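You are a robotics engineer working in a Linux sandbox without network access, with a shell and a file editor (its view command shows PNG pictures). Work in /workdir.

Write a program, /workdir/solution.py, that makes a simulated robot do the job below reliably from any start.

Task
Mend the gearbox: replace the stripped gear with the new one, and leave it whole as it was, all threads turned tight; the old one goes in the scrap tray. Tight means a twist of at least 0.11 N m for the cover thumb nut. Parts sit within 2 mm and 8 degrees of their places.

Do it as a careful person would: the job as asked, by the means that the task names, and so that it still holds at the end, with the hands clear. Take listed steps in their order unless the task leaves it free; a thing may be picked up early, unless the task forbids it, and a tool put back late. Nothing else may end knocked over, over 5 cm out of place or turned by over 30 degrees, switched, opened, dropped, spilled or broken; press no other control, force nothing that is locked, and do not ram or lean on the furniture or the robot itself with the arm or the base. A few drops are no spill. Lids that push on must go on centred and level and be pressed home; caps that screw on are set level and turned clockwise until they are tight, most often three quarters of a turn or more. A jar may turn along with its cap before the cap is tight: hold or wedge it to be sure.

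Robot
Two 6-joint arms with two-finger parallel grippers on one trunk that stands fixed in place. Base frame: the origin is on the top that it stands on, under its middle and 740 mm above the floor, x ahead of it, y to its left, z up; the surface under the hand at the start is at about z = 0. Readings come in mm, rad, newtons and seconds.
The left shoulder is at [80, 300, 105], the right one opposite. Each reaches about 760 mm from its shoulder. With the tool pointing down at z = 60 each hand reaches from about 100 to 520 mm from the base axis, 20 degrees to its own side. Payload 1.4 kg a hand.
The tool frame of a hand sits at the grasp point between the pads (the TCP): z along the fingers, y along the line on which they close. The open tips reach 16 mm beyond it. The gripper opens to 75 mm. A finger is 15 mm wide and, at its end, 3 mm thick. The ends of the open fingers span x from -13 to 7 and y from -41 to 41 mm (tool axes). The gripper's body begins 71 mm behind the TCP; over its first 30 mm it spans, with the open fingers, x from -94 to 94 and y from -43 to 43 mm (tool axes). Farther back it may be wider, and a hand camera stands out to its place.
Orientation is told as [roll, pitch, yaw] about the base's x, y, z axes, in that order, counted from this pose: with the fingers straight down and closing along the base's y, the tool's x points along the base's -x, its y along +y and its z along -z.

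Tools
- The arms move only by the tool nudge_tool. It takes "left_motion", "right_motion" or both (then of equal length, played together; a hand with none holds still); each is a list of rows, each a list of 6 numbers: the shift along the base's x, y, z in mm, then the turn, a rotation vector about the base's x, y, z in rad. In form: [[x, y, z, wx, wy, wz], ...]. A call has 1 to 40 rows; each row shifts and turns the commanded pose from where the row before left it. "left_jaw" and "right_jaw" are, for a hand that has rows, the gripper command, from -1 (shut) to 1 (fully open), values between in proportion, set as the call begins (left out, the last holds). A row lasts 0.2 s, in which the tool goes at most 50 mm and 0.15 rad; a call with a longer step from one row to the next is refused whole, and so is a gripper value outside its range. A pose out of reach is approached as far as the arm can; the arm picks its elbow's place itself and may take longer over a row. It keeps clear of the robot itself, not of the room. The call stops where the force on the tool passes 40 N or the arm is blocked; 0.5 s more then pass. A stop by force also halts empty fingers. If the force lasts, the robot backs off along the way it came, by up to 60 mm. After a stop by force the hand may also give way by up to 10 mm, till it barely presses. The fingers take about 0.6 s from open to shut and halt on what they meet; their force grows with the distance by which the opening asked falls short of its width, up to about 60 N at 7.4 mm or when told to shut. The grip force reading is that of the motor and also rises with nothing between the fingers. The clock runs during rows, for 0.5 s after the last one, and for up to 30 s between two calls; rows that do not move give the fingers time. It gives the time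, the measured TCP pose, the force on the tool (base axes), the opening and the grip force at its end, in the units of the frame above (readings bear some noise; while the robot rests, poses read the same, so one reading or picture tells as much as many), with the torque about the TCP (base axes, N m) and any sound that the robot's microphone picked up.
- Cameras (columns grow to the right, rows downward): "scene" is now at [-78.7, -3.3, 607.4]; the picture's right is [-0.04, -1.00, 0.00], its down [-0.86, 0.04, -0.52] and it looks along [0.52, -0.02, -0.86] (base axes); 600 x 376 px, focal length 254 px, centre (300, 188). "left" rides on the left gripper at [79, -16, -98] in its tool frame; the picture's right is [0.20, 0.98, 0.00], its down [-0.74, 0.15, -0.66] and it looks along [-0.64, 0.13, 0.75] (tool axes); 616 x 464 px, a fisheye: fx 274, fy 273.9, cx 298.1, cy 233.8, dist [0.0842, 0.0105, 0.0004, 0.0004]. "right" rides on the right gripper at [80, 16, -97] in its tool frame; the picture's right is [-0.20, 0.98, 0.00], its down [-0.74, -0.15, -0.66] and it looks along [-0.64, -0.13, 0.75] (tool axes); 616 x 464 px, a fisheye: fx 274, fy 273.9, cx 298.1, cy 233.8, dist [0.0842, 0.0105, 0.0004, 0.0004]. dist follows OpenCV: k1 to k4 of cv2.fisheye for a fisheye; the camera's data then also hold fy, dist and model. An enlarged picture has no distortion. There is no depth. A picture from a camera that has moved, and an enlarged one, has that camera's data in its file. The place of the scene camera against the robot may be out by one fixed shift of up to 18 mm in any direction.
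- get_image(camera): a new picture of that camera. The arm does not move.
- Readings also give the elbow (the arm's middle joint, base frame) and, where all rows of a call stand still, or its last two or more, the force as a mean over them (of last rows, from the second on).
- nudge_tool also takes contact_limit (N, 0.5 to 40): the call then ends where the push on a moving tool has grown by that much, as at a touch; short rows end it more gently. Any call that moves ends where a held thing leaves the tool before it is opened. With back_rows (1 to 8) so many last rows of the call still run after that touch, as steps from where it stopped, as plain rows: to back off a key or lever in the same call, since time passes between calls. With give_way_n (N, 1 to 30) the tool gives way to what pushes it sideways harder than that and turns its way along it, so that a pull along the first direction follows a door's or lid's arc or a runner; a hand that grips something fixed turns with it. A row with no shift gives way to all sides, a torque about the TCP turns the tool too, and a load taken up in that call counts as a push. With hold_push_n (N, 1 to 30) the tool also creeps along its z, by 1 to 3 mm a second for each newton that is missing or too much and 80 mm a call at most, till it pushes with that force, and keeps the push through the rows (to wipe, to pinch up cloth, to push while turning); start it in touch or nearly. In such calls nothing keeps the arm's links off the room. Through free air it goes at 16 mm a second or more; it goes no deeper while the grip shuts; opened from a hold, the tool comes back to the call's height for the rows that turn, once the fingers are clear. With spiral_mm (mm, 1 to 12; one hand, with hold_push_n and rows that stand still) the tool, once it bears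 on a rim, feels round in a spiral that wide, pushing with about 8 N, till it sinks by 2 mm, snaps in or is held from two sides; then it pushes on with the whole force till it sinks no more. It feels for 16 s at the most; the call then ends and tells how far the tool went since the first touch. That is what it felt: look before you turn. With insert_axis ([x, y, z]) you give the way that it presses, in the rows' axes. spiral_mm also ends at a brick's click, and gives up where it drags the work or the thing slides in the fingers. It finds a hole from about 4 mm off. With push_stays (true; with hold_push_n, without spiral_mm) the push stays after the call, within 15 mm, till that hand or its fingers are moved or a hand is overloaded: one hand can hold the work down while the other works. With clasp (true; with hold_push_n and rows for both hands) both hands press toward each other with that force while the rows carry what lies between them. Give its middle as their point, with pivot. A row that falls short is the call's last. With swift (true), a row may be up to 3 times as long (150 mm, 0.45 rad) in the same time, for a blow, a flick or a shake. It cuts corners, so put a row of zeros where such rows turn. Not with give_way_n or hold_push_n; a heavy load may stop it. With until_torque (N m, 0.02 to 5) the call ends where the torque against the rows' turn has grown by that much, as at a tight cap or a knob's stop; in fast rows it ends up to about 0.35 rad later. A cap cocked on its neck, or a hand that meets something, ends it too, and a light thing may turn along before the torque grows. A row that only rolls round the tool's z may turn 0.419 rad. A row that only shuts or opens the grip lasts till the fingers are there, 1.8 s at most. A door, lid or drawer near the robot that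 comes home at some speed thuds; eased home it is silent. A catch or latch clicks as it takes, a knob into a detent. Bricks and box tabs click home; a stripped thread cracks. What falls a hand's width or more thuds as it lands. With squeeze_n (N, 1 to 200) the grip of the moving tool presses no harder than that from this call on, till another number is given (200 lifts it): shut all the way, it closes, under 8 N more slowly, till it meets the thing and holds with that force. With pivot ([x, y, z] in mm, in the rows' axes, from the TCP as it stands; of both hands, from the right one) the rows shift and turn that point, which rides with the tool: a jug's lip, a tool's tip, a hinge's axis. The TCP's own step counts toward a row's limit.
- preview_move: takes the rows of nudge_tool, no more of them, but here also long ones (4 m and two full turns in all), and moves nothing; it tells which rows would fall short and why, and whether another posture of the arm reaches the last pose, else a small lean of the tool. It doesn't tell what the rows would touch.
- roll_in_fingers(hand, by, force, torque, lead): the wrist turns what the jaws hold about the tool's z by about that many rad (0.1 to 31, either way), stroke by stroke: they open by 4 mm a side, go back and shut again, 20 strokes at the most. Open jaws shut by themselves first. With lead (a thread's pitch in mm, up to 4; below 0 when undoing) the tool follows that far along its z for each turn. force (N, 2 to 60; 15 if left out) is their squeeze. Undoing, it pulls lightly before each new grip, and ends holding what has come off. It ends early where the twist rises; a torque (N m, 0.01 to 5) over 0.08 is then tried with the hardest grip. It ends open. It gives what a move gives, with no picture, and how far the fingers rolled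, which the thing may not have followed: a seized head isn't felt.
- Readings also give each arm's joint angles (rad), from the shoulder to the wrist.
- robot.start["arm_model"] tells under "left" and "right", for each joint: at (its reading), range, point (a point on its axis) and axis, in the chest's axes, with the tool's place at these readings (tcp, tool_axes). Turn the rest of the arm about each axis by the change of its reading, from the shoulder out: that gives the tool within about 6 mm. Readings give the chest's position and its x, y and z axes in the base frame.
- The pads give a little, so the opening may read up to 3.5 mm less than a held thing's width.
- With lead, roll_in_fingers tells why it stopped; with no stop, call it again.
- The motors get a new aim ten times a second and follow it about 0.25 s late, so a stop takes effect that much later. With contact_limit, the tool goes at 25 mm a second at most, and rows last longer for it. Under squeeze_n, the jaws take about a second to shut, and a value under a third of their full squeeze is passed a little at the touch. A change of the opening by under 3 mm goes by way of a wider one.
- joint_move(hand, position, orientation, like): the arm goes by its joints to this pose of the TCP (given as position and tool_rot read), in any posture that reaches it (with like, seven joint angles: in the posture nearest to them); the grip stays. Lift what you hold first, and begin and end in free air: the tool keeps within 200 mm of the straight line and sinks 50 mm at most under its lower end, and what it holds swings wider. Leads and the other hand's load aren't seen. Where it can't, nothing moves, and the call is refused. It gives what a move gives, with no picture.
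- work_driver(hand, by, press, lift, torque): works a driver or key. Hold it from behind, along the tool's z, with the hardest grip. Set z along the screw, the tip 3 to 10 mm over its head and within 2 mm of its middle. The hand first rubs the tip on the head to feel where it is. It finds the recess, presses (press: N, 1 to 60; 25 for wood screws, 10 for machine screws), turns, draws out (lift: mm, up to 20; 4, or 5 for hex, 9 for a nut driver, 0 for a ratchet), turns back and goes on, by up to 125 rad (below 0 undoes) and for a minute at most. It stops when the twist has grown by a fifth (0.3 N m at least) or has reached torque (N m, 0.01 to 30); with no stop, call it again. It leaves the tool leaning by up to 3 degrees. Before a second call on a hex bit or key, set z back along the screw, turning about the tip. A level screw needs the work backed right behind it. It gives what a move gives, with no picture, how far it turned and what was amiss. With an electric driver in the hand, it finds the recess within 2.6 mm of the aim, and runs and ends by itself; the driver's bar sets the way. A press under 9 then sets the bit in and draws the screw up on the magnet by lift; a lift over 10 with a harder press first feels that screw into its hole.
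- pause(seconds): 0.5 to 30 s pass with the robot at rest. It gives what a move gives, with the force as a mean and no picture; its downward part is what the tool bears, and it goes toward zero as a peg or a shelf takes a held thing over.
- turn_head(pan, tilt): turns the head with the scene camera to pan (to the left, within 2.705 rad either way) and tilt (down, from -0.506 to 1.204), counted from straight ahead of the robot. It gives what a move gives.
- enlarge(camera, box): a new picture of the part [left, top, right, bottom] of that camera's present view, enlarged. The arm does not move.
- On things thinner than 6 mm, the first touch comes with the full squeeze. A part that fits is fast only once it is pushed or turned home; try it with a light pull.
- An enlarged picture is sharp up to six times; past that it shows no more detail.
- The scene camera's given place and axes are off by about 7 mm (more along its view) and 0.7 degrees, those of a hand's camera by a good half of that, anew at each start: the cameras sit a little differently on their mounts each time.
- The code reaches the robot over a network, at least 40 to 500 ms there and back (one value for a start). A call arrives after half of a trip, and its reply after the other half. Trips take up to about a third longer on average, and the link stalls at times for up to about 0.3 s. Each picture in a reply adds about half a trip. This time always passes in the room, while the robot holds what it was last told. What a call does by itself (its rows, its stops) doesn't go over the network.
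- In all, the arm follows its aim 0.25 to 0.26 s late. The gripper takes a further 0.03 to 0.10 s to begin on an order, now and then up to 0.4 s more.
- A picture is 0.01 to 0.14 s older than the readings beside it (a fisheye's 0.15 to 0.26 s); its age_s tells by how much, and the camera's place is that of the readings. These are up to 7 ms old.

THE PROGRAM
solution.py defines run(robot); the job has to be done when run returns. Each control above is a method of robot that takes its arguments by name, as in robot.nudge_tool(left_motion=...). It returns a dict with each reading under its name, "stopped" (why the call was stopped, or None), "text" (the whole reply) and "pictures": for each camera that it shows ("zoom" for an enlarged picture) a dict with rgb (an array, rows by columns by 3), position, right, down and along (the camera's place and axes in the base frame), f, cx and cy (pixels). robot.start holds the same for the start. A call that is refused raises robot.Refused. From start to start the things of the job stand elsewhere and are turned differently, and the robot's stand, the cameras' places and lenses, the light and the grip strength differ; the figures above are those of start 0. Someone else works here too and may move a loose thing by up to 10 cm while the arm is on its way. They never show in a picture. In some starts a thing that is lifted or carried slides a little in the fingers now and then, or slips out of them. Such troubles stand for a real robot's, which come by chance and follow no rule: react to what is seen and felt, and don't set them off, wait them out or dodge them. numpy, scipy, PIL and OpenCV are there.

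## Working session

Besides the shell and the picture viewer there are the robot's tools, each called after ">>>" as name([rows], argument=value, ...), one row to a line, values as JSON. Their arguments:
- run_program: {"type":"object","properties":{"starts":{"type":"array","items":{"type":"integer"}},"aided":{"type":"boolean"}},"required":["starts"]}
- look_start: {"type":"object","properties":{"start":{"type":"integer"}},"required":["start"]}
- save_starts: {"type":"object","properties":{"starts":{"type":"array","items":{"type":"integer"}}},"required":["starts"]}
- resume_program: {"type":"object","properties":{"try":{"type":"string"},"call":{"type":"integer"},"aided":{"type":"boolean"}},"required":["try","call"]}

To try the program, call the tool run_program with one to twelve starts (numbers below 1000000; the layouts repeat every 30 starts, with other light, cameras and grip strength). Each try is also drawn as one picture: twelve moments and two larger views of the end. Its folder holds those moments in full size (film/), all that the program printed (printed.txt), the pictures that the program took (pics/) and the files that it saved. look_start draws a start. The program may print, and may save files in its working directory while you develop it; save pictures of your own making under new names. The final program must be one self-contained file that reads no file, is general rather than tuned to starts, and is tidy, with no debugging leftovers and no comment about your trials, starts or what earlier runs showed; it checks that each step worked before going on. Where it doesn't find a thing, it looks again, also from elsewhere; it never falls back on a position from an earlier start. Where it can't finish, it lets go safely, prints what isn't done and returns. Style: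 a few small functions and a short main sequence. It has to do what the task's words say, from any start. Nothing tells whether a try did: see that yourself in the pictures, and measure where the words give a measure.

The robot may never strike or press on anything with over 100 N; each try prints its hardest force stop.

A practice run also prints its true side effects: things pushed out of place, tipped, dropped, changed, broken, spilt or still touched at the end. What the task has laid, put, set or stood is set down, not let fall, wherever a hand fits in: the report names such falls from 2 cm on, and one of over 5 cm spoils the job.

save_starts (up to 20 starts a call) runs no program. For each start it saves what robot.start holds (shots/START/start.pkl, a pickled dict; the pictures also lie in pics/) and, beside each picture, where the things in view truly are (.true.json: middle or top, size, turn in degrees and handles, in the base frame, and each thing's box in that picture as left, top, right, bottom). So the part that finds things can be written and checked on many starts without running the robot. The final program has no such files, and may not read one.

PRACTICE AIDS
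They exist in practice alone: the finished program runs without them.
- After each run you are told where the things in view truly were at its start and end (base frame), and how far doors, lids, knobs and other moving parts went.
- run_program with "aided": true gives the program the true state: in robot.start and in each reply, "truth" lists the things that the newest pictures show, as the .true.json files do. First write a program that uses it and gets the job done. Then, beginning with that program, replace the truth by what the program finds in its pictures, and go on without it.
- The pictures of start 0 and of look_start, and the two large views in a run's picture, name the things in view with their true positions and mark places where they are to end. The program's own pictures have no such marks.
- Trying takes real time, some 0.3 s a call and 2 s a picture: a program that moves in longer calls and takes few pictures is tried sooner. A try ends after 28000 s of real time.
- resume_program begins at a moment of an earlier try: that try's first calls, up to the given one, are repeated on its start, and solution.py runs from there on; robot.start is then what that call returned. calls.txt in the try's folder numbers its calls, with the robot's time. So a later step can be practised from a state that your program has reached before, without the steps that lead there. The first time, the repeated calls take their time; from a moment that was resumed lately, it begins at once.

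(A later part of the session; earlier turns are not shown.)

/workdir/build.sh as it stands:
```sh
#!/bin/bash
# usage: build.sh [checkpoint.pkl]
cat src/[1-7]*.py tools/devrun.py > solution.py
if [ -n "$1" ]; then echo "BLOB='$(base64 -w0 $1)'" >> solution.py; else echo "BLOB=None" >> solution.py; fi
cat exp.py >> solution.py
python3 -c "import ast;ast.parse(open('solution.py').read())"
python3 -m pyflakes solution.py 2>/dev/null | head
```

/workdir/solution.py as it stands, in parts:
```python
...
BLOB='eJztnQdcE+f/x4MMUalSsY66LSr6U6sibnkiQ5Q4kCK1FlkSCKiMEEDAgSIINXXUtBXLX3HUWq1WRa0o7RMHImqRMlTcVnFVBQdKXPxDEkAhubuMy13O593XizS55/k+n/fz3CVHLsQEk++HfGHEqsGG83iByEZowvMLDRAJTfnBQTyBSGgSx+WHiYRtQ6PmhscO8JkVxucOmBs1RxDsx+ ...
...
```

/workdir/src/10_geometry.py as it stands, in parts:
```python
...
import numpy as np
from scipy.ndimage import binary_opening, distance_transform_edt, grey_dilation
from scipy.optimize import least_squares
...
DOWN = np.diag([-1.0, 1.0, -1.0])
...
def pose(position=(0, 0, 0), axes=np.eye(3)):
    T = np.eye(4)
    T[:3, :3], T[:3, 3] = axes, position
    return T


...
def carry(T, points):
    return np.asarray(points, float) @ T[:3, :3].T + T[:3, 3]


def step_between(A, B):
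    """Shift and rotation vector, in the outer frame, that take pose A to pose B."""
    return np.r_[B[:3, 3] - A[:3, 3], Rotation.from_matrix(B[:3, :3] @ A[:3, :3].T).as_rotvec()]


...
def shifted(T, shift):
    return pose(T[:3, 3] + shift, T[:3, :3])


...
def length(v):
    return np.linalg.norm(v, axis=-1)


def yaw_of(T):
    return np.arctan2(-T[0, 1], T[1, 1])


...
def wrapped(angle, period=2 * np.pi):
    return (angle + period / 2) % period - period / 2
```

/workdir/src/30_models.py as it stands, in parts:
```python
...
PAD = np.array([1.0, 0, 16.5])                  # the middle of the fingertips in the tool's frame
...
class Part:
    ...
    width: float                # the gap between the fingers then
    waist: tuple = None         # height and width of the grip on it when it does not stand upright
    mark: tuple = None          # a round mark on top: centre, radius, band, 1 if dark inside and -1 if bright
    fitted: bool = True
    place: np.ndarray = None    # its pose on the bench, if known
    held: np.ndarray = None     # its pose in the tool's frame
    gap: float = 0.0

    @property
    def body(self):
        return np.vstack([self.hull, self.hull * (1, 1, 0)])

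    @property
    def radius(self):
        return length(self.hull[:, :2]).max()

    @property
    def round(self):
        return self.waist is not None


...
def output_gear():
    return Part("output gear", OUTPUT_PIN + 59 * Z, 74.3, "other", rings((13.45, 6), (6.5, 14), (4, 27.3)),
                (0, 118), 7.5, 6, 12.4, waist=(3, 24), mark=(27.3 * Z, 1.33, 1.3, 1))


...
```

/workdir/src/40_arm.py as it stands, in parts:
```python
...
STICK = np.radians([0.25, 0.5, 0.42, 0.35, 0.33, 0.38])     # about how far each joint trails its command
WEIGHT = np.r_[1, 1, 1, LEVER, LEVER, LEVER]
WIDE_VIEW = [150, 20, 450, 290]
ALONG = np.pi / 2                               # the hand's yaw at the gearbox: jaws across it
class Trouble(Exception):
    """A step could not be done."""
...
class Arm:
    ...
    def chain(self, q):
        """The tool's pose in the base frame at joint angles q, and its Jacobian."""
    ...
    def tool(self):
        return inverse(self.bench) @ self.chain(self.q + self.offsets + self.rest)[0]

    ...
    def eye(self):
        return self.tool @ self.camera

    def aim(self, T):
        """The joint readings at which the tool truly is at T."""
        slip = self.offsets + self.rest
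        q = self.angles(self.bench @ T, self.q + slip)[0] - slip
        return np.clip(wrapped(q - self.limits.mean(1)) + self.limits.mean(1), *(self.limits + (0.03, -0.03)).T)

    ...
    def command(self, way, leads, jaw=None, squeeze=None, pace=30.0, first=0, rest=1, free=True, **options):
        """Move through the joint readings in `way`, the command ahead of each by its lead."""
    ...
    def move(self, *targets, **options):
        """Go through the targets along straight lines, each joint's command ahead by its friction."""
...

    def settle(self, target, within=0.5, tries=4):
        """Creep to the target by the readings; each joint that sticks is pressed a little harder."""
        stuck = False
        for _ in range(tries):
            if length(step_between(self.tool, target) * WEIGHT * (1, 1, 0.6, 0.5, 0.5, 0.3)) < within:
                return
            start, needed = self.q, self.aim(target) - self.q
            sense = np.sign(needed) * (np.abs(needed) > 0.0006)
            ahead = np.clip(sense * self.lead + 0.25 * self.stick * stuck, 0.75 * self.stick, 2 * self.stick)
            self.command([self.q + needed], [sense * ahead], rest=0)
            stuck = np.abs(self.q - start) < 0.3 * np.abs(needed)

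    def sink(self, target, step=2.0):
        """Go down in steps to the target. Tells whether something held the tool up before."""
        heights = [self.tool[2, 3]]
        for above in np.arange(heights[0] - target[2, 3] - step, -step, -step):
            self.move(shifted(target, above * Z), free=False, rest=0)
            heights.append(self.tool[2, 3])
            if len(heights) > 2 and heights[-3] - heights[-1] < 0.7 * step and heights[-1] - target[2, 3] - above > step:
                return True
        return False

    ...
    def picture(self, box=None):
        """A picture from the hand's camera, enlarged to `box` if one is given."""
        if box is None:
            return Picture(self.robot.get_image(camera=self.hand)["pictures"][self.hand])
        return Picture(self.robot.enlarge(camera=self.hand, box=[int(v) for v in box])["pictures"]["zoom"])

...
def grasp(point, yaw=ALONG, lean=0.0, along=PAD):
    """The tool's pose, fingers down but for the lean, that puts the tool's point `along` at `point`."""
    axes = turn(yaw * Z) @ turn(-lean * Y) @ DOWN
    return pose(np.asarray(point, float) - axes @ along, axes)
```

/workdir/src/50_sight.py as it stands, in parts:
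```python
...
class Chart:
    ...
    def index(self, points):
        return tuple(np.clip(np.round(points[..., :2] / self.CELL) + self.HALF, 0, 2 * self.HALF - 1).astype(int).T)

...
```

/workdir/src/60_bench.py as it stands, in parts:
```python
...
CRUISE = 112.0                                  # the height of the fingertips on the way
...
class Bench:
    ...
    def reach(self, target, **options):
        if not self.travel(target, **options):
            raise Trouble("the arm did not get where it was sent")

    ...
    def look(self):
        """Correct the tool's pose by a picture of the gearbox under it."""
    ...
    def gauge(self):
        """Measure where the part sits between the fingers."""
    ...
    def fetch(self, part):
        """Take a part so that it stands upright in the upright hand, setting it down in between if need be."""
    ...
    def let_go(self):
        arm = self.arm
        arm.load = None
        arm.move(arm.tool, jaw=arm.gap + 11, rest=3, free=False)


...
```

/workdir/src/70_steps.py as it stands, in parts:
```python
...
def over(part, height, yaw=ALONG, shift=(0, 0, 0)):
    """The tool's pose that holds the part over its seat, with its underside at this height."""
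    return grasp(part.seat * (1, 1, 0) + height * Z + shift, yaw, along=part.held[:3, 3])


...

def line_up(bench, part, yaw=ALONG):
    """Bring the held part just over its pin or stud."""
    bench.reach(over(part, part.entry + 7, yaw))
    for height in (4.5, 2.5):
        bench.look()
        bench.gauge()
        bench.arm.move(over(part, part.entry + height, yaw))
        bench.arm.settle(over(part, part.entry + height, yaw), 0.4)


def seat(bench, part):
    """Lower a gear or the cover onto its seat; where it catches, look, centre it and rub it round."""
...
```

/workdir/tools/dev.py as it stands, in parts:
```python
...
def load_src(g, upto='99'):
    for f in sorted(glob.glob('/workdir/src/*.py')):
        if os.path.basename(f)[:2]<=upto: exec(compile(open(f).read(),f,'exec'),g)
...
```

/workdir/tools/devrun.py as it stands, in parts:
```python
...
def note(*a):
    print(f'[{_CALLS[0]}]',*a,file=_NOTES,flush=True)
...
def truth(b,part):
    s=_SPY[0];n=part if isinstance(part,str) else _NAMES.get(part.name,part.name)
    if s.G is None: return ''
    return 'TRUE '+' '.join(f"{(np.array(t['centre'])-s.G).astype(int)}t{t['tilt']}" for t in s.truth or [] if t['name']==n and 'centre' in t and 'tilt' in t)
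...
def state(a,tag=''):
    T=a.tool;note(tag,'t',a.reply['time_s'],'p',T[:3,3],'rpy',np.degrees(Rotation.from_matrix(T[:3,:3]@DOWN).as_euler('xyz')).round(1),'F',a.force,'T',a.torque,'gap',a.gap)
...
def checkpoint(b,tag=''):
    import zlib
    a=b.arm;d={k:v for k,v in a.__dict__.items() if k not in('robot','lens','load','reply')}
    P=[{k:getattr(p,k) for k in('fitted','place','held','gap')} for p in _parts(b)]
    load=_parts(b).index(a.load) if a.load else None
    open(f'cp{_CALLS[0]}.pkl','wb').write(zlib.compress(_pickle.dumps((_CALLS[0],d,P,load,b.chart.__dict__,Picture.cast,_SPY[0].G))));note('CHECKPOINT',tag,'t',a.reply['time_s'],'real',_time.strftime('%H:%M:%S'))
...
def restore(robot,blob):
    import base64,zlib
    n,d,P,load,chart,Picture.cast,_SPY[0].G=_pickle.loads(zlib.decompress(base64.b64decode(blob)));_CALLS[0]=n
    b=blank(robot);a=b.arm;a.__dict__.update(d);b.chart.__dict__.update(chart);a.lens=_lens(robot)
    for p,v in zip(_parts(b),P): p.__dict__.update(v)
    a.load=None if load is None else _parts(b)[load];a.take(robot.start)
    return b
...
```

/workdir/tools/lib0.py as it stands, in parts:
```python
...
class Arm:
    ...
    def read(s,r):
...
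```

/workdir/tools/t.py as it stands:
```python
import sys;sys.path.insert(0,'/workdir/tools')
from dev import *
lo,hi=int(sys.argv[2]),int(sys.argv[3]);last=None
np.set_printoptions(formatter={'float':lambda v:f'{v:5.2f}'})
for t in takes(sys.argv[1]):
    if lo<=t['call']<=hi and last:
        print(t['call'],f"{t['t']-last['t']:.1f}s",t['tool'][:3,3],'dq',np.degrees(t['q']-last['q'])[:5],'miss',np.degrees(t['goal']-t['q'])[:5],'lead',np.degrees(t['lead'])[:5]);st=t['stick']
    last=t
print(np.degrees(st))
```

```bash
cd /workdir && python3 tools/t.py 021 243 254; python3 tools/t.py 020 243 276
```

```text
245 3.0s [-0.59 -21.05 104.70] dq [-0.27  0.59  0.06 -0.39  0.01] miss [ 0.09 -0.01  0.07 -0.26  0.02] lead [-0.01  0.77  0.51 -0.61  0.27]
247 2.1s [-0.97 -17.98 101.95] dq [ 0.27  0.52 -0.01 -0.08 -0.02] miss [ 0.03 -0.38  0.05 -0.32 -0.02] lead [ 0.16  0.57  0.35 -0.40 -0.04]
248 0.7s [-0.07 -17.59 102.20] dq [-0.10 -0.07 -0.03 -0.23 -0.17] miss [ 0.13 -0.31  0.09 -0.09  0.15] lead [ 0.13 -0.84  0.44 -0.43  0.15]
250 2.0s [ 0.36 -17.80 103.24] dq [ 0.21 -0.32  0.04 -0.13  0.06] miss [ 0.10 -0.04  0.00  0.05 -0.02] lead [ 0.19 -0.85  0.44 -0.38  0.18]
252 2.1s [ 2.18 -16.64 103.49] dq [ 0.13  0.01 -0.08 -0.47  0.05] miss [ 0.05 -0.05  0.58 -0.06 -0.01] lead [ 0.19 -0.84  1.03 -0.42  0.26]
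253 1.0s [ 3.80 -15.94 102.45] dq [-0.03  0.05  0.15 -0.55 -0.09] miss [ 0.08 -0.06  0.85  0.04  0.08] lead [ 0.23 -0.27  1.29 -0.32  0.35]
[ 0.15  0.79  0.45  0.37  0.26  0.27]
245 2.8s [ 0.08 -21.05 104.06] dq [-0.33  0.77 -0.00 -0.51  0.01] miss [ 0.14 -0.12  0.27 -0.31  0.01] lead [-0.06  0.71  0.59 -0.40  0.21]
247 1.8s [ 0.17 -19.26 102.45] dq [-0.03 -0.23  0.54 -0.59 -0.06] miss [-0.16  0.01 -0.21  0.37  0.04] lead [-0.19 -0.65  0.41 -0.19  0.04]
249 1.7s [-0.43 -19.80 103.45] dq [-0.02 -0.01 -0.16  0.30  0.01] miss [-0.14 -0.08  0.09 -0.14 -0.03] lead [-0.27 -0.73 -0.33  0.23 -0.03]
251 1.8s [ 0.42 -20.79 103.35] dq [-0.27 -0.10  0.02 -0.07 -0.05] miss [ 0.13  0.03 -0.04  0.13  0.03] lead [-0.14 -0.70 -0.04  0.34  0.03]
253 1.8s [-0.02 -20.29 103.34] dq [ 0.16  0.04 -0.03  0.03  0.10] miss [-0.05 -0.02 -0.01  0.04 -0.09] lead [ 0.08 -0.02 -0.01  0.37 -0.09]
255 2.0s [-0.12 -20.22 103.44] dq [ 0.14 -0.05  0.05 -0.01  0.00] miss [-0.03  0.07 -0.07  0.06  0.01] lead [ 0.08  0.07 -0.07  0.40  0.01]
258 2.4s [ 1.37 -19.98 103.74] dq [ 0.06 -0.01  0.01 -0.34 -0.04] miss [ 0.09 -0.09  0.55 -0.24  0.09] lead [ 0.20 -0.83  0.96 -0.57  0.25]
259 1.1s [ 0.82 -20.38 101.52] dq [-0.01 -0.03  0.55 -0.44  0.03] miss [ 0.10 -0.02  0.41 -0.25  0.06] lead [ 0.22 -0.23  0.82 -0.58  0.22]
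260 1.0s [ 0.65 -20.38 100.02] dq [ 0.01 -0.00  0.35 -0.34 -0.00] miss [ 0.09  0.03  0.47 -0.36  0.06] lead [ 0.21  0.39  0.88 -0.69  0.22]
261 1.0s [ 0.11 -20.38 96.59] dq [ 0.04  0.10  0.68 -0.65  0.00] miss [ 0.05 -0.02  0.19 -0.16  0.05] lead [ 0.17  0.72  0.60 -0.49  0.22]
262 1.0s [ 0.07 -20.89 93.69] dq [-0.08  0.02  0.64 -0.66  0.00] miss [ 0.14  0.01 -0.05  0.05  0.05] lead [ 0.25  0.75  0.36 -0.28  0.22]
263 0.9s [ 0.28 -20.48 92.70] dq [ 0.09 -0.00  0.23 -0.33  0.05] miss [ 0.06  0.06  0.12 -0.07  0.01] lead [ 0.17  0.81  0.53 -0.39  0.17]
266 4.0s [ 0.01 -20.31 105.79] dq [ 0.04 -0.23 -2.78  3.01 -0.00] miss [ 0.03  0.15  0.16 -0.14  0.03] lead [ 0.14 -0.59 -0.25  0.19  0.30]
268 2.4s [ 0.45 -16.30 104.20] dq [ 0.67  0.50 -0.30  0.05 -0.01] miss [ 0.11 -0.07  0.25 -0.20 -0.02] lead [ 0.19  0.70 -0.26  0.07 -0.05]
269 0.7s [ 0.45 -15.90 104.32] dq [ 0.04 -0.11  0.08 -0.12 -0.06] miss [ 0.07  0.04  0.18 -0.08  0.03] lead [ 0.23 -0.51  0.44 -0.32  0.03]
271 2.2s [-0.26 -15.59 103.46] dq [-0.14  0.07  0.10 -0.10 -0.41] miss [ 0.14 -0.01  0.29 -0.34  0.37] lead [ 0.13 -0.32  0.68 -0.66  0.11]
272 0.9s [ 0.26 -15.09 101.89] dq [ 0.09  0.00  0.35 -0.57  0.09] miss [ 0.05  0.03  0.34 -0.22  0.28] lead [ 0.05  0.22  0.74 -0.55  0.02]
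273 1.0s [-0.41 -14.78 99.66] dq [ 0.12  0.09  0.42 -0.36  0.05] miss [-0.07 -0.02  0.33 -0.31  0.24] lead [-0.06  0.72  0.72 -0.63 -0.03]
274 1.0s [-0.41 -14.68 99.66] dq [ 0.01  0.02 -0.02  0.00 -0.00] miss [-0.08  0.01  0.75 -0.76  0.24] lead [-0.07  0.75  1.15 -1.09 -0.03]
275 1.0s [-0.10 -15.30 99.46] dq [-0.13  0.03  0.01 -0.04  0.00] miss [ 0.06  0.03  1.15 -1.17  0.24] lead [ 0.08  0.76  1.54 -1.50 -0.03]
[ 0.13  0.74  0.39  0.33  0.26  0.24]
```

```bash
cd /workdir && python3 - <<'EOF'
import re
p='src/40_arm.py';s=open(p).read()
s=s.replace('''    def sink(self, target, step=2.0):''','''    def creep(self, point, shift, tries=3, free=True):
        """Shift a point of the tool a little: the wrist alone swings it and the shoulder alone lifts it.

        This goes straighter than a move of all joints, which break loose one after the other.
        """
        goal, stuck = carry(self.tool, point) + shift, False
        for _ in range(tries):
            start, miss = self.q, goal - carry(self.tool, point)
            T, jacobian = self.chain(self.q + self.offsets + self.rest)
            slopes = self.bench[:3, :3].T @ (jacobian[:3] + np.cross(jacobian[3:].T, T[:3, :3] @ point).T)
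            needed = np.zeros(6)
            needed[FINE] = np.linalg.solve(slopes[:, FINE], miss)
            needed *= np.abs(needed) > (1, 0.002, 1, 0.0006, 0.0006, 1)
            if not needed.any():
                return
            sense = np.sign(needed)
            ahead = np.clip(sense * self.lead + 0.25 * self.stick * stuck, 0.75 * self.stick, 2 * self.stick)
            self.command([self.q + needed], [sense * ahead], rest=0, free=free)
            stuck = np.abs(self.q - start) < 0.3 * np.abs(needed)

    def sink(self, target, step=2.0):''')
s=s.replace('WEIGHT = np.r_','FINE = [1, 3, 4]                                # the shoulder and the two joints that swing the hand\nWEIGHT = np.r_')
open(p,'w').write(s)
EOF
cat > exp.py <<'EOF'
def centre(b,p,goal):
    a=b.arm
    for i in range(5):
        miss=goal-(a.tool@p.held)[:3,3]
        if i and length(miss[:2])<.3 and abs(miss[2])<1: break
        a.creep(p.held[:3,3],miss);r=goal-(a.tool@p.held)[:3,3];b.look();note('   miss',miss,'read',r,'seen',goal-(a.tool@p.held)[:3,3])
@guarded
def run(robot):
    b=restore(robot,BLOB);a=b.arm;p=b.output;p.held=shifted(p.held,1.8*Z);note(a.gap,truth(b,p))
    b.reach(over(p,p.entry+7));b.look();b.gauge()
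    rep=lambda tag:note(tag,(a.tool@p.held)[:3,3]-p.seat,'F',a.force,'t',a.reply['time_s'])
    for off in [(0,0),(1,0),(-1,0),(0,1),(0,-1),(1.7,0),(-1.7,0),(0,1.7),(0,-1.7),(0,0)]:
        a.move(over(p,p.entry+5),free=False,pace=3);b.look();a.move(over(p,p.entry+3));b.look()
        note('OFF',off)
        centre(b,p,np.r_[p.seat[:2]+off,p.entry+2.5]);rep('centred')
        q0=a.q.copy();J=a.chain(q0)[1];e=np.eye(6)[1]*-np.sign(J[2,1])
        for d in (2.5,5,7.5):
            a.command([q0+e*d/abs(J[2,1])],[e*a.stick],free=False,rest=0);rep(f' down {d}')
        b.look();rep('seen')
    b.gauge()
EOF
./build.sh runs/018_start21/cp241.pkl
```

```text
(no output)
```

>>> resume_program(try="018_start21", call=241, aided=true)

```text
start 21: the program ran to its end; ended at 688 s after 219 calls; force stops 0; side effects: winch output is still touched; picture: runs/022_start21/film.png
truly, at the start (base frame, mm): new gear middle [251.0, -220.0, 7.0], turned 30.0 degrees; steel output gear middle [337.0, -228.0, 73.0], turned -90.0 degrees; gear cover middle [337.0, -208.0, 64.0], turned -90.0 degrees; cover thumb nut middle [337.0, -166.0, 87.0], turned -90.0 degrees; cover thumb nut middle [337.0, -250.0, 87.0], turned -90.0 degrees; scrap tray top [280.0, -356.0, 4.0], turned -39.0 degrees; white signal plug middle [415.0, 279.0, 5.0], turned -90.0 degrees; red signal plug middle [415.0, 325.0, 5.0], turned -90.0 degrees; white signal plug middle [415.0, 235.0, 5.0], turned -90.0 degrees; white signal lead middle [314.0, 257.0, 2.0]; yellow signal plug middle [415.0, 189.0, 5.0], turned -90.0 degrees; scrap tray middle [280.0, -356.0, 11.0], turned -39.0 degrees; yellow signal plug middle [415.0, 145.0, 5.0], turned -90.0 degrees; yellow signal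 lead middle [314.0, 167.0, 2.0]; servo leaflet middle [590.0, -117.0, 133.0], turned -95.0 degrees; wiring chart middle [646.0, 392.0, 133.0], turned -90.0 degrees
truly, at the end (base frame, mm): black first gear middle [337.0, -191.0, 57.0], turned -90.0 degrees; new gear middle [337.0, -209.0, 62.0], turned 30.0 degrees; steel output gear middle [337.0, -228.0, 86.0], turned -87.0 degrees; gear cover middle [281.0, -62.0, 17.0], turned -89.0 degrees; cover thumb nut middle [238.0, -273.0, 7.0], turned -97.0 degrees; cover thumb nut middle [262.0, -169.0, 7.0], turned -94.0 degrees; stripped gear middle [281.0, -355.0, 11.0], turned -72.0 degrees; scrap tray top [281.0, -356.0, 4.0], turned -39.0 degrees; scrap tray middle [281.0, -356.0, 11.0], turned -39.0 degrees; white signal lead middle [314.0, 257.0, 2.0]; spare gear block middle [397.0, -48.0, 12.0], turned -90.0 degrees; red signal plug middle [415.0, 325.0, 5.0], turned -90.0 degrees; white signal plug middle [415.0, 279.0, 5.0], turned -90.0 degrees; white signal plug middle [415.0, 235.0, 5.0], turned -90.0 degrees; yellow signal lead middle [314.0, 167.0, 2.0]; servo leaflet middle [590.0, -117.0, 133.0], turned -95.0 degrees
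```

```bash
cd /workdir && grep -v '\] look' runs/022*/notes.txt | cut -c1-160
```

```text
[241] 12.2 TRUE [79 -8 38]t0
[244] gauge [-0.34 -0.11 26.11] by [-0.76 -0.11  0.    0.    0.    0.  ] 0.97 at [ -2.42 -20.06  81.79] TRUE [ -2 -20  95]t0
[248] OFF (0, 0)
[252]    miss [-0.58 -0.05 -1.96] read [-1.05 -0.12 -1.51] seen [-1.06 -0.6  -0.91]
[256]    miss [-1.06 -0.6  -0.91] read [ 0.11  0.54 -0.6 ] seen [-0.65  1.45 -1.29]
[260]    miss [-0.65  1.45 -1.29] read [-0.42  0.06 -0.83] seen [-0.41  0.37 -0.82]
[264]    miss [-0.41  0.37 -0.82] read [-1.32 -0.34 -0.57] seen [-1.53 -0.04 -0.6 ]
[267]    miss [-1.53 -0.04 -0.6 ] read [-0.03  0.03 -0.22] seen [-0.35 -0.43  0.15]
[267] centred [ 0.35  0.43 17.65] F [-4.3 -2.3 -1.8] t 497.2
[268]  down 2.5 [ 1.15 -0.31 15.71] F [-5.7 -1.7 -2.7] t 499.3
[269]  down 5 [ 1.41  0.6  14.6 ] F [-3.9 -0.8  0. ] t 500.0
[270]  down 7.5 [ 1.27  0.65 14.56] F [-4.2 -1.4  0.3] t 500.8
[271] seen [ 0.81  0.63 14.72] F [-4.2 -1.4  0.3] t 500.8
[275] OFF (1, 0)
[279]    miss [-1.18 -0.38 -5.1 ] read [-0.05  0.41 -0.34] seen [ 0.3  -0.17  1.09]
[282]    miss [ 0.3  -0.17  1.09] read [-0.12  0.03 -0.25] seen [-0.33  0.5  -1.76]
[286]    miss [-0.33  0.5  -1.76] read [-0.41  0.04 -0.32] seen [-0.25  0.17 -0.25]
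[290]    miss [-0.25  0.17 -0.25] read [ 0.13 -0.38 -0.04] seen [ 0.06 -0.97 -0.07]
[292]    miss [ 0.06 -0.97 -0.07] read [ 0.07 -0.06 -0.36] seen [ 0.01 -0.59 -0.23]
[292] centred [ 0.99  0.59 18.03] F [-4.1 -0.9 -2.1] t 523.2
[293]  down 2.5 [ 0.68  0.51 14.55] F [-7.2 -1.3 -3. ] t 525.2
[294]  down 5 [ 0.92  0.66 14.44] F [-5.1 -1.9  0.4] t 525.9
[295]  down 7.5 [ 1.06  0.61 14.32] F [-4.2 -1.3  1.9] t 526.7
[296] seen [ 0.9   0.5  14.95] F [-4.2 -1.3  1.9] t 526.7
[300] OFF (-1, 0)
[304]    miss [-1.76 -0.34 -1.95] read [ 0.22  0.69 -0.04] seen [-0.13 -0.   -0.06]
[304] centred [-0.87  0.   17.86] F [-4.2 -0.3 -1.9] t 535.2
[305]  down 2.5 [-0.87  0.29 14.98] F [-0.9 -0.8 -0.2] t 536.9
[306]  down 5 [-1.08  0.55 14.87] F [-3.4 -2.3  1.8] t 537.7
[307]  down 7.5 [-1.03  0.24 14.76] F [-3.1 -0.3  2.8] t 538.5
[308] seen [-1.14 -0.18 14.82] F [-3.1 -0.3  2.8] t 538.5
[312] OFF (0, 1)
[316]    miss [ 0.18  0.91 -0.33] read [-0.34 -0.22  0.35] seen [-0.77 -0.55  0.18]
[320]    miss [-0.77 -0.55  0.18] read [-0.02  0.38  0.72] seen [0.6  0.41 0.52]
[324]    miss [0.6  0.41 0.52] read [0.08 0.08 1.18] seen [-0.3  -0.02  1.34]
[328]    miss [-0.3  -0.02  1.34] read [ 1.54  0.58 -0.52] seen [ 1.53  0.73 -0.4 ]
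[332]    miss [ 1.53  0.73 -0.4 ] read [-0.05 -0.08 -0.37] seen [ 0.32  0.25 -0.25]
[332] centred [-0.32  0.75 18.05] F [ 1.5  0.8 -0.1] t 561.8
[333]  down 2.5 [-0.61  1.08 15.49] F [-0.4 -1.2  1. ] t 563.8
[334]  down 5 [-0.9   1.03 14.45] F [-0.8 -0.4  3.3] t 564.6
[335]  down 7.5 [-1.1   0.8  14.49] F [-3.3 -1.3  2.3] t 565.3
[336] seen [-0.69  1.01 14.64] F [-3.3 -1.3  2.3] t 565.3
[340] OFF (0, -1)
[344]    miss [ 1.12 -1.48 -0.48] read [0.19 0.34 0.34] seen [-0.64  0.98  0.2 ]
[348]    miss [-0.64  0.98  0.2 ] read [ 0.02 -0.05 -0.09] seen [0.34 0.41 0.2 ]
[352]    miss [0.34 0.41 0.2 ] read [-0.3   0.26  0.08] seen [-0.52  0.27  0.11]
[356]    miss [-0.52  0.27  0.11] read [ 0.   -0.49  0.22] seen [-0.39 -0.35  0.26]
[360]    miss [-0.39 -0.35  0.26] read [-0.29 -0.36  0.07] seen [ 0.06 -0.43 -0.04]
[360] centred [-0.06 -0.57 17.84] F [-0.4 -0.3 -0.7] t 588.0
[361]  down 2.5 [-0.43 -0.24 15.08] F [ 0.8 -1.   0.6] t 589.9
[362]  down 5 [-0.49 -0.67 12.5 ] F [-1.1 -0.8  0.3] t 590.6
[363]  down 7.5 [-0.58 -0.68  9.33] F [-2.1 -0.6  0.2] t 591.4
[364] seen [-0.2  -0.26  9.31] F [-2.1 -0.6  0.2] t 591.4
[368] OFF (1.7, 0)
[371]    miss [ 2.65 -1.    0.86] read [ 0.18 -0.01  0.48] seen [ 0.23 -0.33  0.79]
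[373]    miss [ 0.23 -0.33  0.79] read [0.07 0.03 0.36] seen [0.21 0.17 0.66]
[373] centred [ 1.49 -0.17 17.14] F [ 3.   1.8 -0.2] t 601.0
[374]  down 2.5 [ 1.02 -0.37 15.48] F [-3.6 -0.8 -0.2] t 602.7
[375]  down 5 [ 1.05 -0.56 14.02] F [-2.9 -1.1  1.1] t 603.5
[376]  down 7.5 [ 1.16 -0.56 13.93] F [-4.1 -0.8  2.1] t 604.2
[377] seen [ 1.54 -0.83 14.8 ] F [-4.1 -0.8  2.1] t 604.2
[381] OFF (-1.7, 0)
[384]    miss [-2.3   0.98 -1.43] read [ 0.03 -0.02  0.05] seen [ 0.41 -1.25  0.36]
[387]    miss [ 0.41 -1.25  0.36] read [ 0.11 -0.01  0.28] seen [ 0.13 -0.49  0.29]
[389]    miss [ 0.13 -0.49  0.29] read [0.13 0.02 0.29] seen [-0.02 -0.22  0.28]
[389] centred [-1.68  0.22 17.52] F [-0.6  1.1 -1.4] t 617.1
[390]  down 2.5 [-1.84 -0.11 15.43] F [-6.9 -1.8 -3.3] t 618.8
[391]  down 5 [-1.55 -0.01 14.53] F [-3.5 -1.  -0.8] t 619.6
[392]  down 7.5 [-2.14  0.61 14.57] F [-6.2 -2.4  0.4] t 620.4
[393] seen [-1.67 -0.38 14.79] F [-6.2 -2.4  0.4] t 620.4
[397] OFF (0, 1.7)
[401]    miss [-1.22  2.19 -3.8 ] read [-0.65  0.16 -0.74] seen [-0.6   0.22 -0.88]
[404]    miss [-0.6   0.22 -0.88] read [-0.05  0.01  0.35] seen [ 0.05 -0.26 -0.1 ]
[404] centred [-0.05  1.96 17.9 ] F [2.3 0.5 0.8] t 632.7
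[405]  down 2.5 [-0.22  1.46 17.07] F [-1.1 -0.1  0.1] t 634.7
[406]  down 5 [-0.47  1.38 15.02] F [-1.8  0.   1.8] t 635.5
[407]  down 7.5 [-0.27  1.58 14.82] F [-2.9 -1.2  3.5] t 636.2
[408] seen [-0.57  2.29 14.94] F [-2.9 -1.2  3.5] t 636.2
[412] OFF (0, -1.7)
[415]    miss [ 0.57 -1.56 -2.  ] read [-0.13 -0.02 -0.14] seen [-0.51 -0.37  0.1 ]
[419]    miss [-0.51 -0.37  0.1 ] read [-0.41  0.28 -0.1 ] seen [ 0.05  0.3  -0.09]
[423]    miss [ 0.05  0.3  -0.09] read [-0.15  0.53 -0.09] seen [-0.03  0.52 -0.23]
[427]    miss [-0.03  0.52 -0.23] read [ 0.06  0.45 -0.03] seen [ 0.14 -0.26  0.06]
[427] centred [-0.14 -1.44 17.74] F [2.4 1.3 0.6] t 655.6
[428]  down 2.5 [ 0.11 -1.75 16.72] F [0.7 0.9 1.6] t 657.9
[429]  down 5 [ 0.32 -1.98 14.56] F [-2.4  0.2  1.2] t 658.6
[430]  down 7.5 [ 0.42 -1.78 14.36] F [-1.7 -0.4  3.5] t 659.4
[431] seen [ 0.13 -1.66 14.69] F [-1.7 -0.4  3.5] t 659.4
[435] OFF (0, 0)
[439]    miss [ 0.22  0.06 -1.3 ] read [1.23 0.54 1.12] seen [0.61 0.08 1.86]
[443]    miss [0.61 0.08 1.86] read [ 0.03 -0.64 -0.02] seen [ 0.43  0.37 -0.48]
[447]    miss [ 0.43  0.37 -0.48] read [-0.73 -0.64 -0.34] seen [-0.37  0.03 -0.62]
[451]    miss [-0.37  0.03 -0.62] read [-0.33  0.34  0.32] seen [-0.24 -0.55  0.52]
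[455]    miss [-0.24 -0.55  0.52] read [-0.59 -0.12  0.41] seen [-0.77 -0.55  0.43]
[455] centred [ 0.77  0.55 17.37] F [ 0.8  0.6 -1. ] t 682.9
[456]  down 2.5 [ 1.21  0.6  16.35] F [-1.2 -1.1  0.1] t 684.9
[457]  down 5 [ 0.04  0.23 13.64] F [-0.9 -0.8  0.3] t 685.7
[458]  down 7.5 [ 0.08  0.56 12.83] F [-0.4 -0.6  1.4] t 686.5
[459] seen [ 0.01 -0.1  12.78] F [-0.4 -0.6  1.4] t 686.5
[460] gauge [-0.24 -0.11 26.11] by [ 0.11  0.   -0.    0.    0.    0.  ] 0.96 at [  0.01 -20.21  71.78] TRUE [  0 -20  86]t1
[460] END t None real 18:36:52
```

```bash
cd /workdir && python3 tools/t.py 022 249 275 | cut -c1-170; python3 tools/t.py 022 435 460 | cut -c1-170; head -c 1500 runs/022*/calls.txt
```

```text
249 1.9s [-0.45 -19.41 102.87] dq [ 0.09  0.56 -0.17  0.32 -0.25] miss [-0.09 -0.14  0.17 -0.24  0.19] lead [-0.09  0.61  0.17  0.19 -0.24]
250 0.8s [ 0.95 -19.82 103.21] dq [-0.13  0.07 -0.16 -0.12  0.09] miss [ 0.13 -0.07  0.16  0.07  0.24] lead [ 0.13 -0.07  0.16 -0.21  0.34]
251 0.8s [ 1.14 -20.23 104.41] dq [-0.08 -0.02 -0.25  0.27  0.00] miss [ 0.08  0.02  0.25 -0.07  0.05] lead [ 0.08  0.02  0.25  0.19  0.42]
253 1.7s [ 1.39 -19.04 103.40] dq [ 0.13  0.26 -0.19  0.07  0.05] miss [-0.13 -0.05  0.19  0.16 -0.00] lead [-0.13  0.64  0.19  0.34  0.40]
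254 0.8s [ 1.11 -19.65 102.05] dq [-0.03  0.25  0.07  0.04  0.10] miss [ 0.03 -0.09 -0.07  0.30  0.11] lead [ 0.03  0.63 -0.07  0.54  0.47]
255 0.7s [ 0.18 -20.54 103.50] dq [ 0.13 -0.05 -0.19  0.53  0.38] miss [-0.13 -0.11  0.19 -0.29 -0.32] lead [-0.13 -0.68  0.19  0.30  0.20]
257 1.9s [ 0.82 -19.97 103.89] dq [ 0.04  0.08 -0.09  0.01 -0.44] miss [-0.04  0.12  0.09 -0.01 -0.04] lead [-0.04  0.70  0.09 -0.01 -0.32]
258 0.8s [ 1.01 -20.37 104.15] dq [-0.02  0.28 -0.34  0.36  0.12] miss [ 0.02 -0.06  0.34 -0.29 -0.12] lead [ 0.02  0.69  0.34  0.05 -0.12]
259 0.8s [ 1.01 -20.17 103.74] dq [ 0.01  0.12 -0.04  0.03 -0.05] miss [-0.01  0.13  0.04  0.02 -0.08] lead [-0.01  0.80  0.04  0.23 -0.34]
261 2.3s [ 0.98 -19.36 103.61] dq [ 0.09  0.21 -0.24  0.14 -0.18] miss [-0.09 -0.06  0.24 -0.10  0.03] lead [-0.09  0.75  0.24  0.18 -0.32]
262 0.8s [ 2.07 -19.86 103.49] dq [ 0.01  0.43 -0.40  0.23  0.32] miss [-0.01 -0.25  0.40 -0.10 -0.15] lead [-0.01  0.58  0.40  0.16  0.18]
263 0.8s [ 1.97 -19.67 103.47] dq [-0.02  0.08 -0.10  0.10 -0.10] miss [ 0.02  0.05  0.10  0.19 -0.03] lead [ 0.02  0.63  0.10  0.36 -0.27]
265 2.0s [ 1.17 -20.39 103.55] dq [-0.02  0.01 -0.00  0.28 -0.05] miss [ 0.02  0.12  0.00  0.02 -0.11] lead [ 0.02  0.75  0.00  0.35 -0.35]
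266 0.8s [ 0.98 -20.10 103.11] dq [-0.09  0.30 -0.26  0.28 -0.27] miss [ 0.09 -0.18  0.26 -0.25  0.12] lead [ 0.09  0.76  0.26  0.15 -0.26]
268 2.1s [ 2.25 -20.20 100.80] dq [-0.10  0.55 -0.14 -0.03  0.14] miss [ 0.10 -0.00  0.14  0.03 -0.14] lead [ 0.10  0.76  0.14  0.03 -0.14]
269 0.7s [ 2.56 -19.28 99.69] dq [ 0.13  0.22 -0.00 -0.11 -0.04] miss [-0.03  0.32  0.15  0.14 -0.10] lead [-0.03  1.08  0.15  0.14 -0.10]
270 0.8s [ 2.56 -19.19 99.64] dq [ 0.00  0.30 -0.32  0.32 -0.02] miss [-0.03  0.57  0.46 -0.19 -0.09] lead [-0.03  1.33  0.46 -0.19 -0.09]
272 3.7s [ 1.68 -20.09 109.04] dq [ 0.02 -4.03  2.28 -2.32  0.29] miss [ 0.00  0.46  0.33  0.06 -0.15] lead [ 0.14 -0.30  0.78 -0.21  0.16]
274 2.5s [ 1.44 -19.99 108.07] dq [ 0.02 -0.06  0.27 -0.42 -0.04] miss [ 0.05  0.45  0.60 -0.26 -0.01] lead [ 0.16 -0.31  0.65 -0.45  0.30]
[ 0.14  0.76  0.46  0.32  0.31  0.27]
436 1.8s [-0.07 -20.74 104.11] dq [-0.04  0.06 -0.04 -0.00  0.05] miss [ 0.04  0.21  0.04 -0.07 -0.05] lead [ 0.04  0.63  0.04 -0.29 -0.05]
437 0.8s [ 0.08 -20.04 101.23] dq [-0.00  0.70 -0.13  0.03 -0.21] miss [ 0.00 -0.47  0.13 -0.07  0.09] lead [ 0.00  0.41  0.13 -0.38 -0.23]
438 0.8s [-1.04 -20.74 101.79] dq [ 0.08 -0.09  0.03  0.28  0.21] miss [-0.08 -0.25 -0.03 -0.24 -0.13] lead [-0.08 -0.66 -0.03  0.08  0.19]
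440 1.8s [ 0.14 -20.58 102.94] dq [-0.11 -0.47  0.05 -0.17 -0.05] miss [ 0.11  0.07 -0.05  0.08  0.10] lead [ 0.11 -0.59 -0.05 -0.15  0.33]
441 0.8s [ 0.04 -19.57 102.74] dq [ 0.13  0.01  0.01 -0.07 -0.11] miss [-0.13 -0.01 -0.01  0.07  0.04] lead [-0.13 -0.01 -0.01  0.07 -0.20]
442 0.8s [-0.07 -19.76 102.92] dq [ 0.05  0.06 -0.08  0.14  0.14] miss [-0.05 -0.06  0.08 -0.05  0.10] lead [-0.05 -0.06  0.08  0.18  0.33]
444 2.2s [ 0.35 -20.32 103.23] dq [-0.03 -0.04  0.05 -0.29 -0.07] miss [ 0.03  0.04 -0.05  0.17  0.01] lead [ 0.03  0.04 -0.05 -0.08 -0.23]
445 0.8s [ 0.04 -20.72 103.41] dq [-0.01  0.03 -0.06  0.18  0.06] miss [ 0.01 -0.03  0.06 -0.08 -0.06] lead [ 0.01 -0.03  0.06  0.14 -0.06]
446 0.8s [ 0.54 -19.81 103.25] dq [ 0.10 -0.10  0.13 -0.30 -0.06] miss [-0.10  0.10 -0.13  0.30 -0.05] lead [-0.10  0.10 -0.13  0.28 -0.29]
448 1.8s [-0.26 -19.93 102.57] dq [-0.02  0.34 -0.18  0.24 -0.24] miss [ 0.02 -0.21  0.18 -0.18  0.19] lead [ 0.02  0.41  0.18  0.14 -0.19]
449 0.8s [ 0.45 -20.95 102.69] dq [-0.17 -0.01 -0.01 -0.07  0.10] miss [ 0.17  0.01  0.01  0.07  0.07] lead [ 0.17  0.01  0.01  0.07  0.30]
450 0.7s [ 0.35 -20.74 102.59] dq [ 0.04 -0.00  0.03 -0.02 -0.00] miss [-0.04  0.00 -0.03  0.07 -0.19] lead [-0.04  0.00 -0.03  0.24 -0.38]
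452 2.0s [ 0.01 -20.77 102.27] dq [-0.03 -0.01  0.08  0.02  0.21] miss [ 0.03  0.01 -0.08  0.08 -0.08] lead [ 0.03  0.01 -0.08  0.29  0.20]
453 0.7s [ 0.30 -20.17 102.70] dq [ 0.02 -0.06 -0.06 -0.06 -0.11] miss [-0.02 -0.09  0.06  0.06 -0.02] lead [-0.02 -0.53  0.06  0.06 -0.24]
454 0.9s [ 0.51 -20.27 102.50] dq [-0.04  0.05 -0.01 -0.04 -0.00] miss [ 0.04 -0.05  0.01  0.14  0.00] lead [ 0.04 -0.05  0.01  0.28  0.00]
456 2.0s [ 1.21 -19.77 101.46] dq [ 0.01  0.31 -0.10 -0.00  0.04] miss [-0.01  0.24  0.10  0.00 -0.04] lead [-0.01  0.81  0.10  0.00 -0.04]
457 0.8s [ 0.34 -19.97 98.75] dq [ 0.10  0.53  0.08  0.13  0.11] miss [-0.10  0.25  0.02 -0.12 -0.15] lead [-0.10  0.83  0.02 -0.12 -0.15]
458 0.8s [ 0.46 -19.67 97.93] dq [-0.02  0.19 -0.04 -0.01 -0.12] miss [-0.08  0.62  0.05 -0.11 -0.03] lead [-0.08  1.19  0.05 -0.11 -0.03]
[ 0.19  0.58  0.47  0.23  0.30  0.29]
1 1.5 s nudge_tool
2 2.7 s nudge_tool
3 6.0 s nudge_tool
4 6.1 s enlarge
5 9.8 s nudge_tool
6 9.9 s enlarge
7 11.4 s get_image
8 15.2 s nudge_tool
9 15.3 s enlarge
10 15.7 s get_image
11 19.6 s nudge_tool
12 19.6 s enlarge
13 20.3 s get_image
14 22.8 s nudge_tool
15 22.8 s enlarge
16 25.3 s nudge_tool
17 25.4 s enlarge
18 27.9 s nudge_tool
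19 27.9 s enlarge
20 29.5 s nudge_tool
21 34.9 s nudge_tool
22 35.9 s nudge_tool
23 40.2 s nudge_tool
24 41.0 s nudge_tool
25 41.7 s nudge_tool
26 47.1 s nudge_tool
27 48.2 s nudge_tool
28 52.9 s nudge_tool
29 53.7 s nudge_tool
30 54.5 s nudge_tool
31 59.7 s nudge_tool
32 60.7 s nudge_tool
33 65.4 s nudge_tool
34 65.5 s enlarge
35 66.9 s nudge_tool
36 72.7 s nudge_tool
37 73.6 s nudge_tool
38 78.3 s nudge_tool
39 79.1 s nudge_tool
40 80.0 s nudge_tool
41 85.3 s nudge_tool
42 86.2 s nudge_tool
43 91.2 s nudge_tool
44 96.4 s nudge_tool
45 97.4 s nudge_tool
46 101.7 s nudge_tool
47 101.7 s enlarge
48 102.9 s nudge_tool
49 108.3 s nudge_tool
50 109.3 s nudge_tool
51 114.0 s nudge_tool
52 119.3 s nudge_tool
53 120.2 s nudge_tool
54 124.9 s nudge_tool
55 130.2 s nudge_tool
56 131.3 s nudge_tool
57 136.1 s nudge_tool
58 136.1 s enlarge
59 142.9 s nudge_tool
60 143.9 s nudge_tool
61 148.2 s nudge_tool
62 148.9 s nudge_tool
63 149.7 s nudge_tool
64 155.2 s nudge_tool
65 156.2 s nudge_tool
66 159.3 s nudge_tool
67 160.3 s nudge_tool
68 161.3 s nudge_tool
69 162.2 s nudge_tool
70 163.2 s nudge_tool
71 164.2 s nudge_tool
72 165.8 s nudge_tool
73 167.4 
```

```bash
cd /workdir && python3 - <<'EOF'
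import re
p='src/40_arm.py';s=open(p).read()
a=s.index('    def settle(');b=s.index('    def sink(')
s=s[:a]+'''    def push(self, goal, least, stuck):
        """Send on the joints that miss their goal by more than `least`, stuck ones harder. Tells which stick."""
        start, needed = self.q, (goal - self.q) * (np.abs(goal - self.q) > least)
        sense = np.sign(needed)
        ahead = np.clip(sense * self.lead + 0.25 * self.stick * stuck, 0.75 * self.stick, 2 * self.stick)
        if needed.any():
            self.command([start + needed], [np.where(sense, sense * ahead, self.lead)], rest=0)
        return np.abs(self.q - start) < 0.3 * np.abs(needed)

    def settle(self, target, within=0.5, tries=4):
        """Close in on the target by the readings."""
        stuck = False
        for _ in range(tries):
            if length(step_between(self.tool, target) * WEIGHT * (1, 1, 0.6, 0.5, 0.5, 0.3)) < within:
                return
            stuck = self.push(self.aim(target), 0.0006, stuck)

    def creep(self, point, shift, yaw):
        """Shift a point of the tool a little and turn it about the vertical, by the shoulder and the wrist alone."""
        T, jacobian = self.chain(self.q + self.offsets + self.rest)
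        slopes = np.vstack([self.bench[:3, :3].T @ (jacobian[:3] + np.cross(jacobian[3:].T, T[:3, :3] @ point).T), jacobian[5]])
        goal, stuck = self.q.copy(), False
        goal[FINE] += np.linalg.solve(slopes[:, FINE], [*shift, yaw])
        for _ in range(3):
            stuck = self.push(goal, (1, 0.003, 1, 0.0012, 0.0012, 0.003), stuck)

    def dip(self, depth):
        """Lower or lift the tool a little by the shoulder alone: that goes straighter than a move of all joints."""
        needed = -depth / self.chain(self.q)[1][2, 1] * np.eye(6)[1]
        lead = np.where(needed, np.sign(needed) * self.stick, self.lead)
        self.command([self.q, self.q + needed], [lead, lead], pace=2.5, free=False)

'''+s[b:]
s=s.replace('FINE = [1, 3, 4]                                # the shoulder and the two joints that swing the hand','FINE = [1, 3, 4, 5]                             # the shoulder and the wrist')
s=s.replace('''    def aim(self, T):''','''    @property
    def carried(self):
        """Where the middle of the held part's underside is."""
        return carry(self.tool, self.load.held[:3, 3])

    def aim(self, T):''')
open(p,'w').write(s)
p='src/70_steps.py';s=open(p).read()
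a=s.index('def line_up(')
s=s[:a]+'''def find_hole(bench, part, yaw=ALONG):
    """Dab the held part onto its pin or stud, each time where the hole most likely is, until it goes on."""
    arm, top = bench.arm, part.seat * (1, 1, 0) + part.entry * Z
    bench.reach(over(part, part.entry + 8, yaw))
    bench.look()
    bench.gauge()
    arm.move(over(part, part.entry + 3, yaw))
    spots = 0.2 * np.dstack(np.meshgrid(*[np.arange(-15, 16)] * 2, [0]))
    odds, heights = 1 / (1 + length(spots) ** 2) ** 3, []
    bench.look()
    for _ in range(40):
        aim = top + spots.reshape(-1, 3)[gaussian_filter(odds, 2).argmax()] + 2 * Z
        for _ in range(3):
            arm.creep(part.held[:3, 3], aim - arm.carried, wrapped(yaw - yaw_of(arm.tool @ pose(axes=DOWN))))
            bench.look()
            if length((aim - arm.carried) * (1, 1, 0.3)) < 0.6:
                break
        note('aim', aim - top, 'at', arm.carried - top) #dbg
        arm.dip(arm.carried[2] - part.entry + 7)
        note('dip', arm.carried - top, arm.force) #dbg
        if arm.carried[2] < part.entry - 2.5:
            return
        bench.look()
        note('landed', arm.carried - top) #dbg
        odds *= 1 - 0.7 * np.exp(-2 * length(spots - (arm.carried - top) * (1, 1, 0)) ** 2)
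        heights.append(arm.carried[2])
        arm.dip(-2.5)
    raise Trouble(f"the {part.name} does not find its place")


def seat(bench, part):
    """Put a gear or the cover onto its seat; where it catches, twist it a little."""
    arm = bench.arm
    find_hole(bench, part)
    for twist_by in (0, 0.15, -0.15, 0.3, -0.3, 0):
        arm.move(over(part, part.seat[2] - 4, ALONG + twist_by * part.round), pace=3, free=False, rest=2)
        bench.look()
        note('seat', part.name, arm.carried - part.seat, arm.force, truth(bench, part)) #dbg
        if arm.carried[2] < part.seat[2] + 1.5:
            part.fitted = True
            bench.let_go()
            arm.move(shifted(arm.tool, 10 * Z), shifted(arm.tool, (CRUISE - carry(arm.tool, PAD)[2]) * Z), pace=10)
            return
    raise Trouble(f"the {part.name} does not go down")
'''
open(p,'w').write(s)
p='src/10_geometry.py';s=open(p).read()
s=s.replace('distance_transform_edt, grey_dilation','distance_transform_edt, gaussian_filter')
open(p,'w').write(s)
p='src/30_models.py';s=open(p).read()
s=s.replace('OUTPUT_PIN + 59 * Z, 74.3','OUTPUT_PIN + 59 * Z, 73.8')
open(p,'w').write(s)
EOF
grep -n grey_dil src/*; cat > exp.py <<'EOF'
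@guarded
def run(robot):
    b=restore(robot,BLOB);a=b.arm;p=b.output;p.held=shifted(p.held,1.8*Z);note(a.gap,truth(b,p))
    seat(b,p);b.look();checkpoint(b,'output seated')
    p=b.cover;b.fetch(p);checkpoint(b,'cover held')
    b.reach(over(p,p.entry+12));b.look();b.gauge();a.picture();robot.enlarge(camera='scene',box=[330,110,420,190])
    a.move(over(p,p.entry+3));b.look()
    for i in range(2):
        a.creep(p.held[:3,3],p.entry*Z+2*Z-a.carried,wrapped(ALONG-yaw_of(a.tool@pose(axes=DOWN))));b.look();state(a);note(a.carried)
    note(a.sink(over(p,40),2.5),a.carried);b.look();note(a.carried,truth(b,p));a.picture();robot.enlarge(camera='scene',box=[330,110,420,190])
EOF
./build.sh runs/018_start21/cp241.pkl; python3 - <<'EOF'
import sys;sys.path.insert(0,'/workdir/tools')
from dev import *
g={'note':print};load_src(g,'40');globals().update(g)
T=grasp((0,0,0),0.7);print(yaw_of(T),yaw_of(T@pose(axes=DOWN)))
EOF
```

```text
0.7 0.7
```

>>> resume_program(try="018_start21", call=241, aided=true)

```text
start 21: the program ran to its end; ended at 552 s after 74 calls; force stops 0; side effects: winch cover is still touched; picture: runs/023_start21/film.png
truly, at the start (base frame, mm): new gear middle [251.0, -220.0, 7.0], turned 30.0 degrees; steel output gear middle [337.0, -228.0, 73.0], turned -90.0 degrees; gear cover middle [337.0, -208.0, 64.0], turned -90.0 degrees; cover thumb nut middle [337.0, -166.0, 87.0], turned -90.0 degrees; cover thumb nut middle [337.0, -250.0, 87.0], turned -90.0 degrees; scrap tray top [280.0, -356.0, 4.0], turned -39.0 degrees; white signal plug middle [415.0, 279.0, 5.0], turned -90.0 degrees; red signal plug middle [415.0, 325.0, 5.0], turned -90.0 degrees; white signal plug middle [415.0, 235.0, 5.0], turned -90.0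 degrees; white signal lead middle [314.0, 257.0, 2.0]; yellow signal plug middle [415.0, 189.0, 5.0], turned -90.0 degrees; scrap tray middle [280.0, -356.0, 11.0], turned -39.0 degrees; yellow signal plug middle [415.0, 145.0, 5.0], turned -90.0 degrees; yellow signal lead middle [314.0, 167.0, 2.0]; servo leaflet middle [590.0, -117.0, 133.0], turned -95.0 degrees; wiring chart middle [646.0, 392.0, 133.0], turned -90.0 degrees
truly, at the end (base frame, mm): steel output gear middle [337.0, -228.0, 73.0], turned -87.0 degrees; gear cover middle [337.0, -210.0, 74.0], turned -90.0 degrees; cover thumb nut middle [238.0, -273.0, 7.0], turned -97.0 degrees; cover thumb nut middle [262.0, -169.0, 7.0], turned -94.0 degrees; stripped gear middle [281.0, -355.0, 11.0], turned -72.0 degrees; scrap tray top [281.0, -356.0, 4.0], turned -39.0 degrees; scrap tray middle [281.0, -356.0, 11.0], turned -39.0 degrees; spare gear block middle [397.0, -48.0, 12.0], turned -90.0 degrees; white signal lead middle [314.0, 257.0, 2.0]; red signal plug middle [415.0, 325.0, 5.0], turned -90.0 degrees; white signal plug middle [415.0, 279.0, 5.0], turned -90.0 degrees; white signal plug middle [415.0, 235.0, 5.0], turned -90.0 degrees; yellow signal lead middle [314.0, 167.0, 2.0]; servo leaflet middle [590.0, -117.0, 133.0], turned -95.0 degrees; yellow signal plug middle [415.0, 189.0, 5.0], turned -90.0 degrees; yellow signal plug middle [415.0, 145.0, 5.0], turned -90.0 degrees
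```

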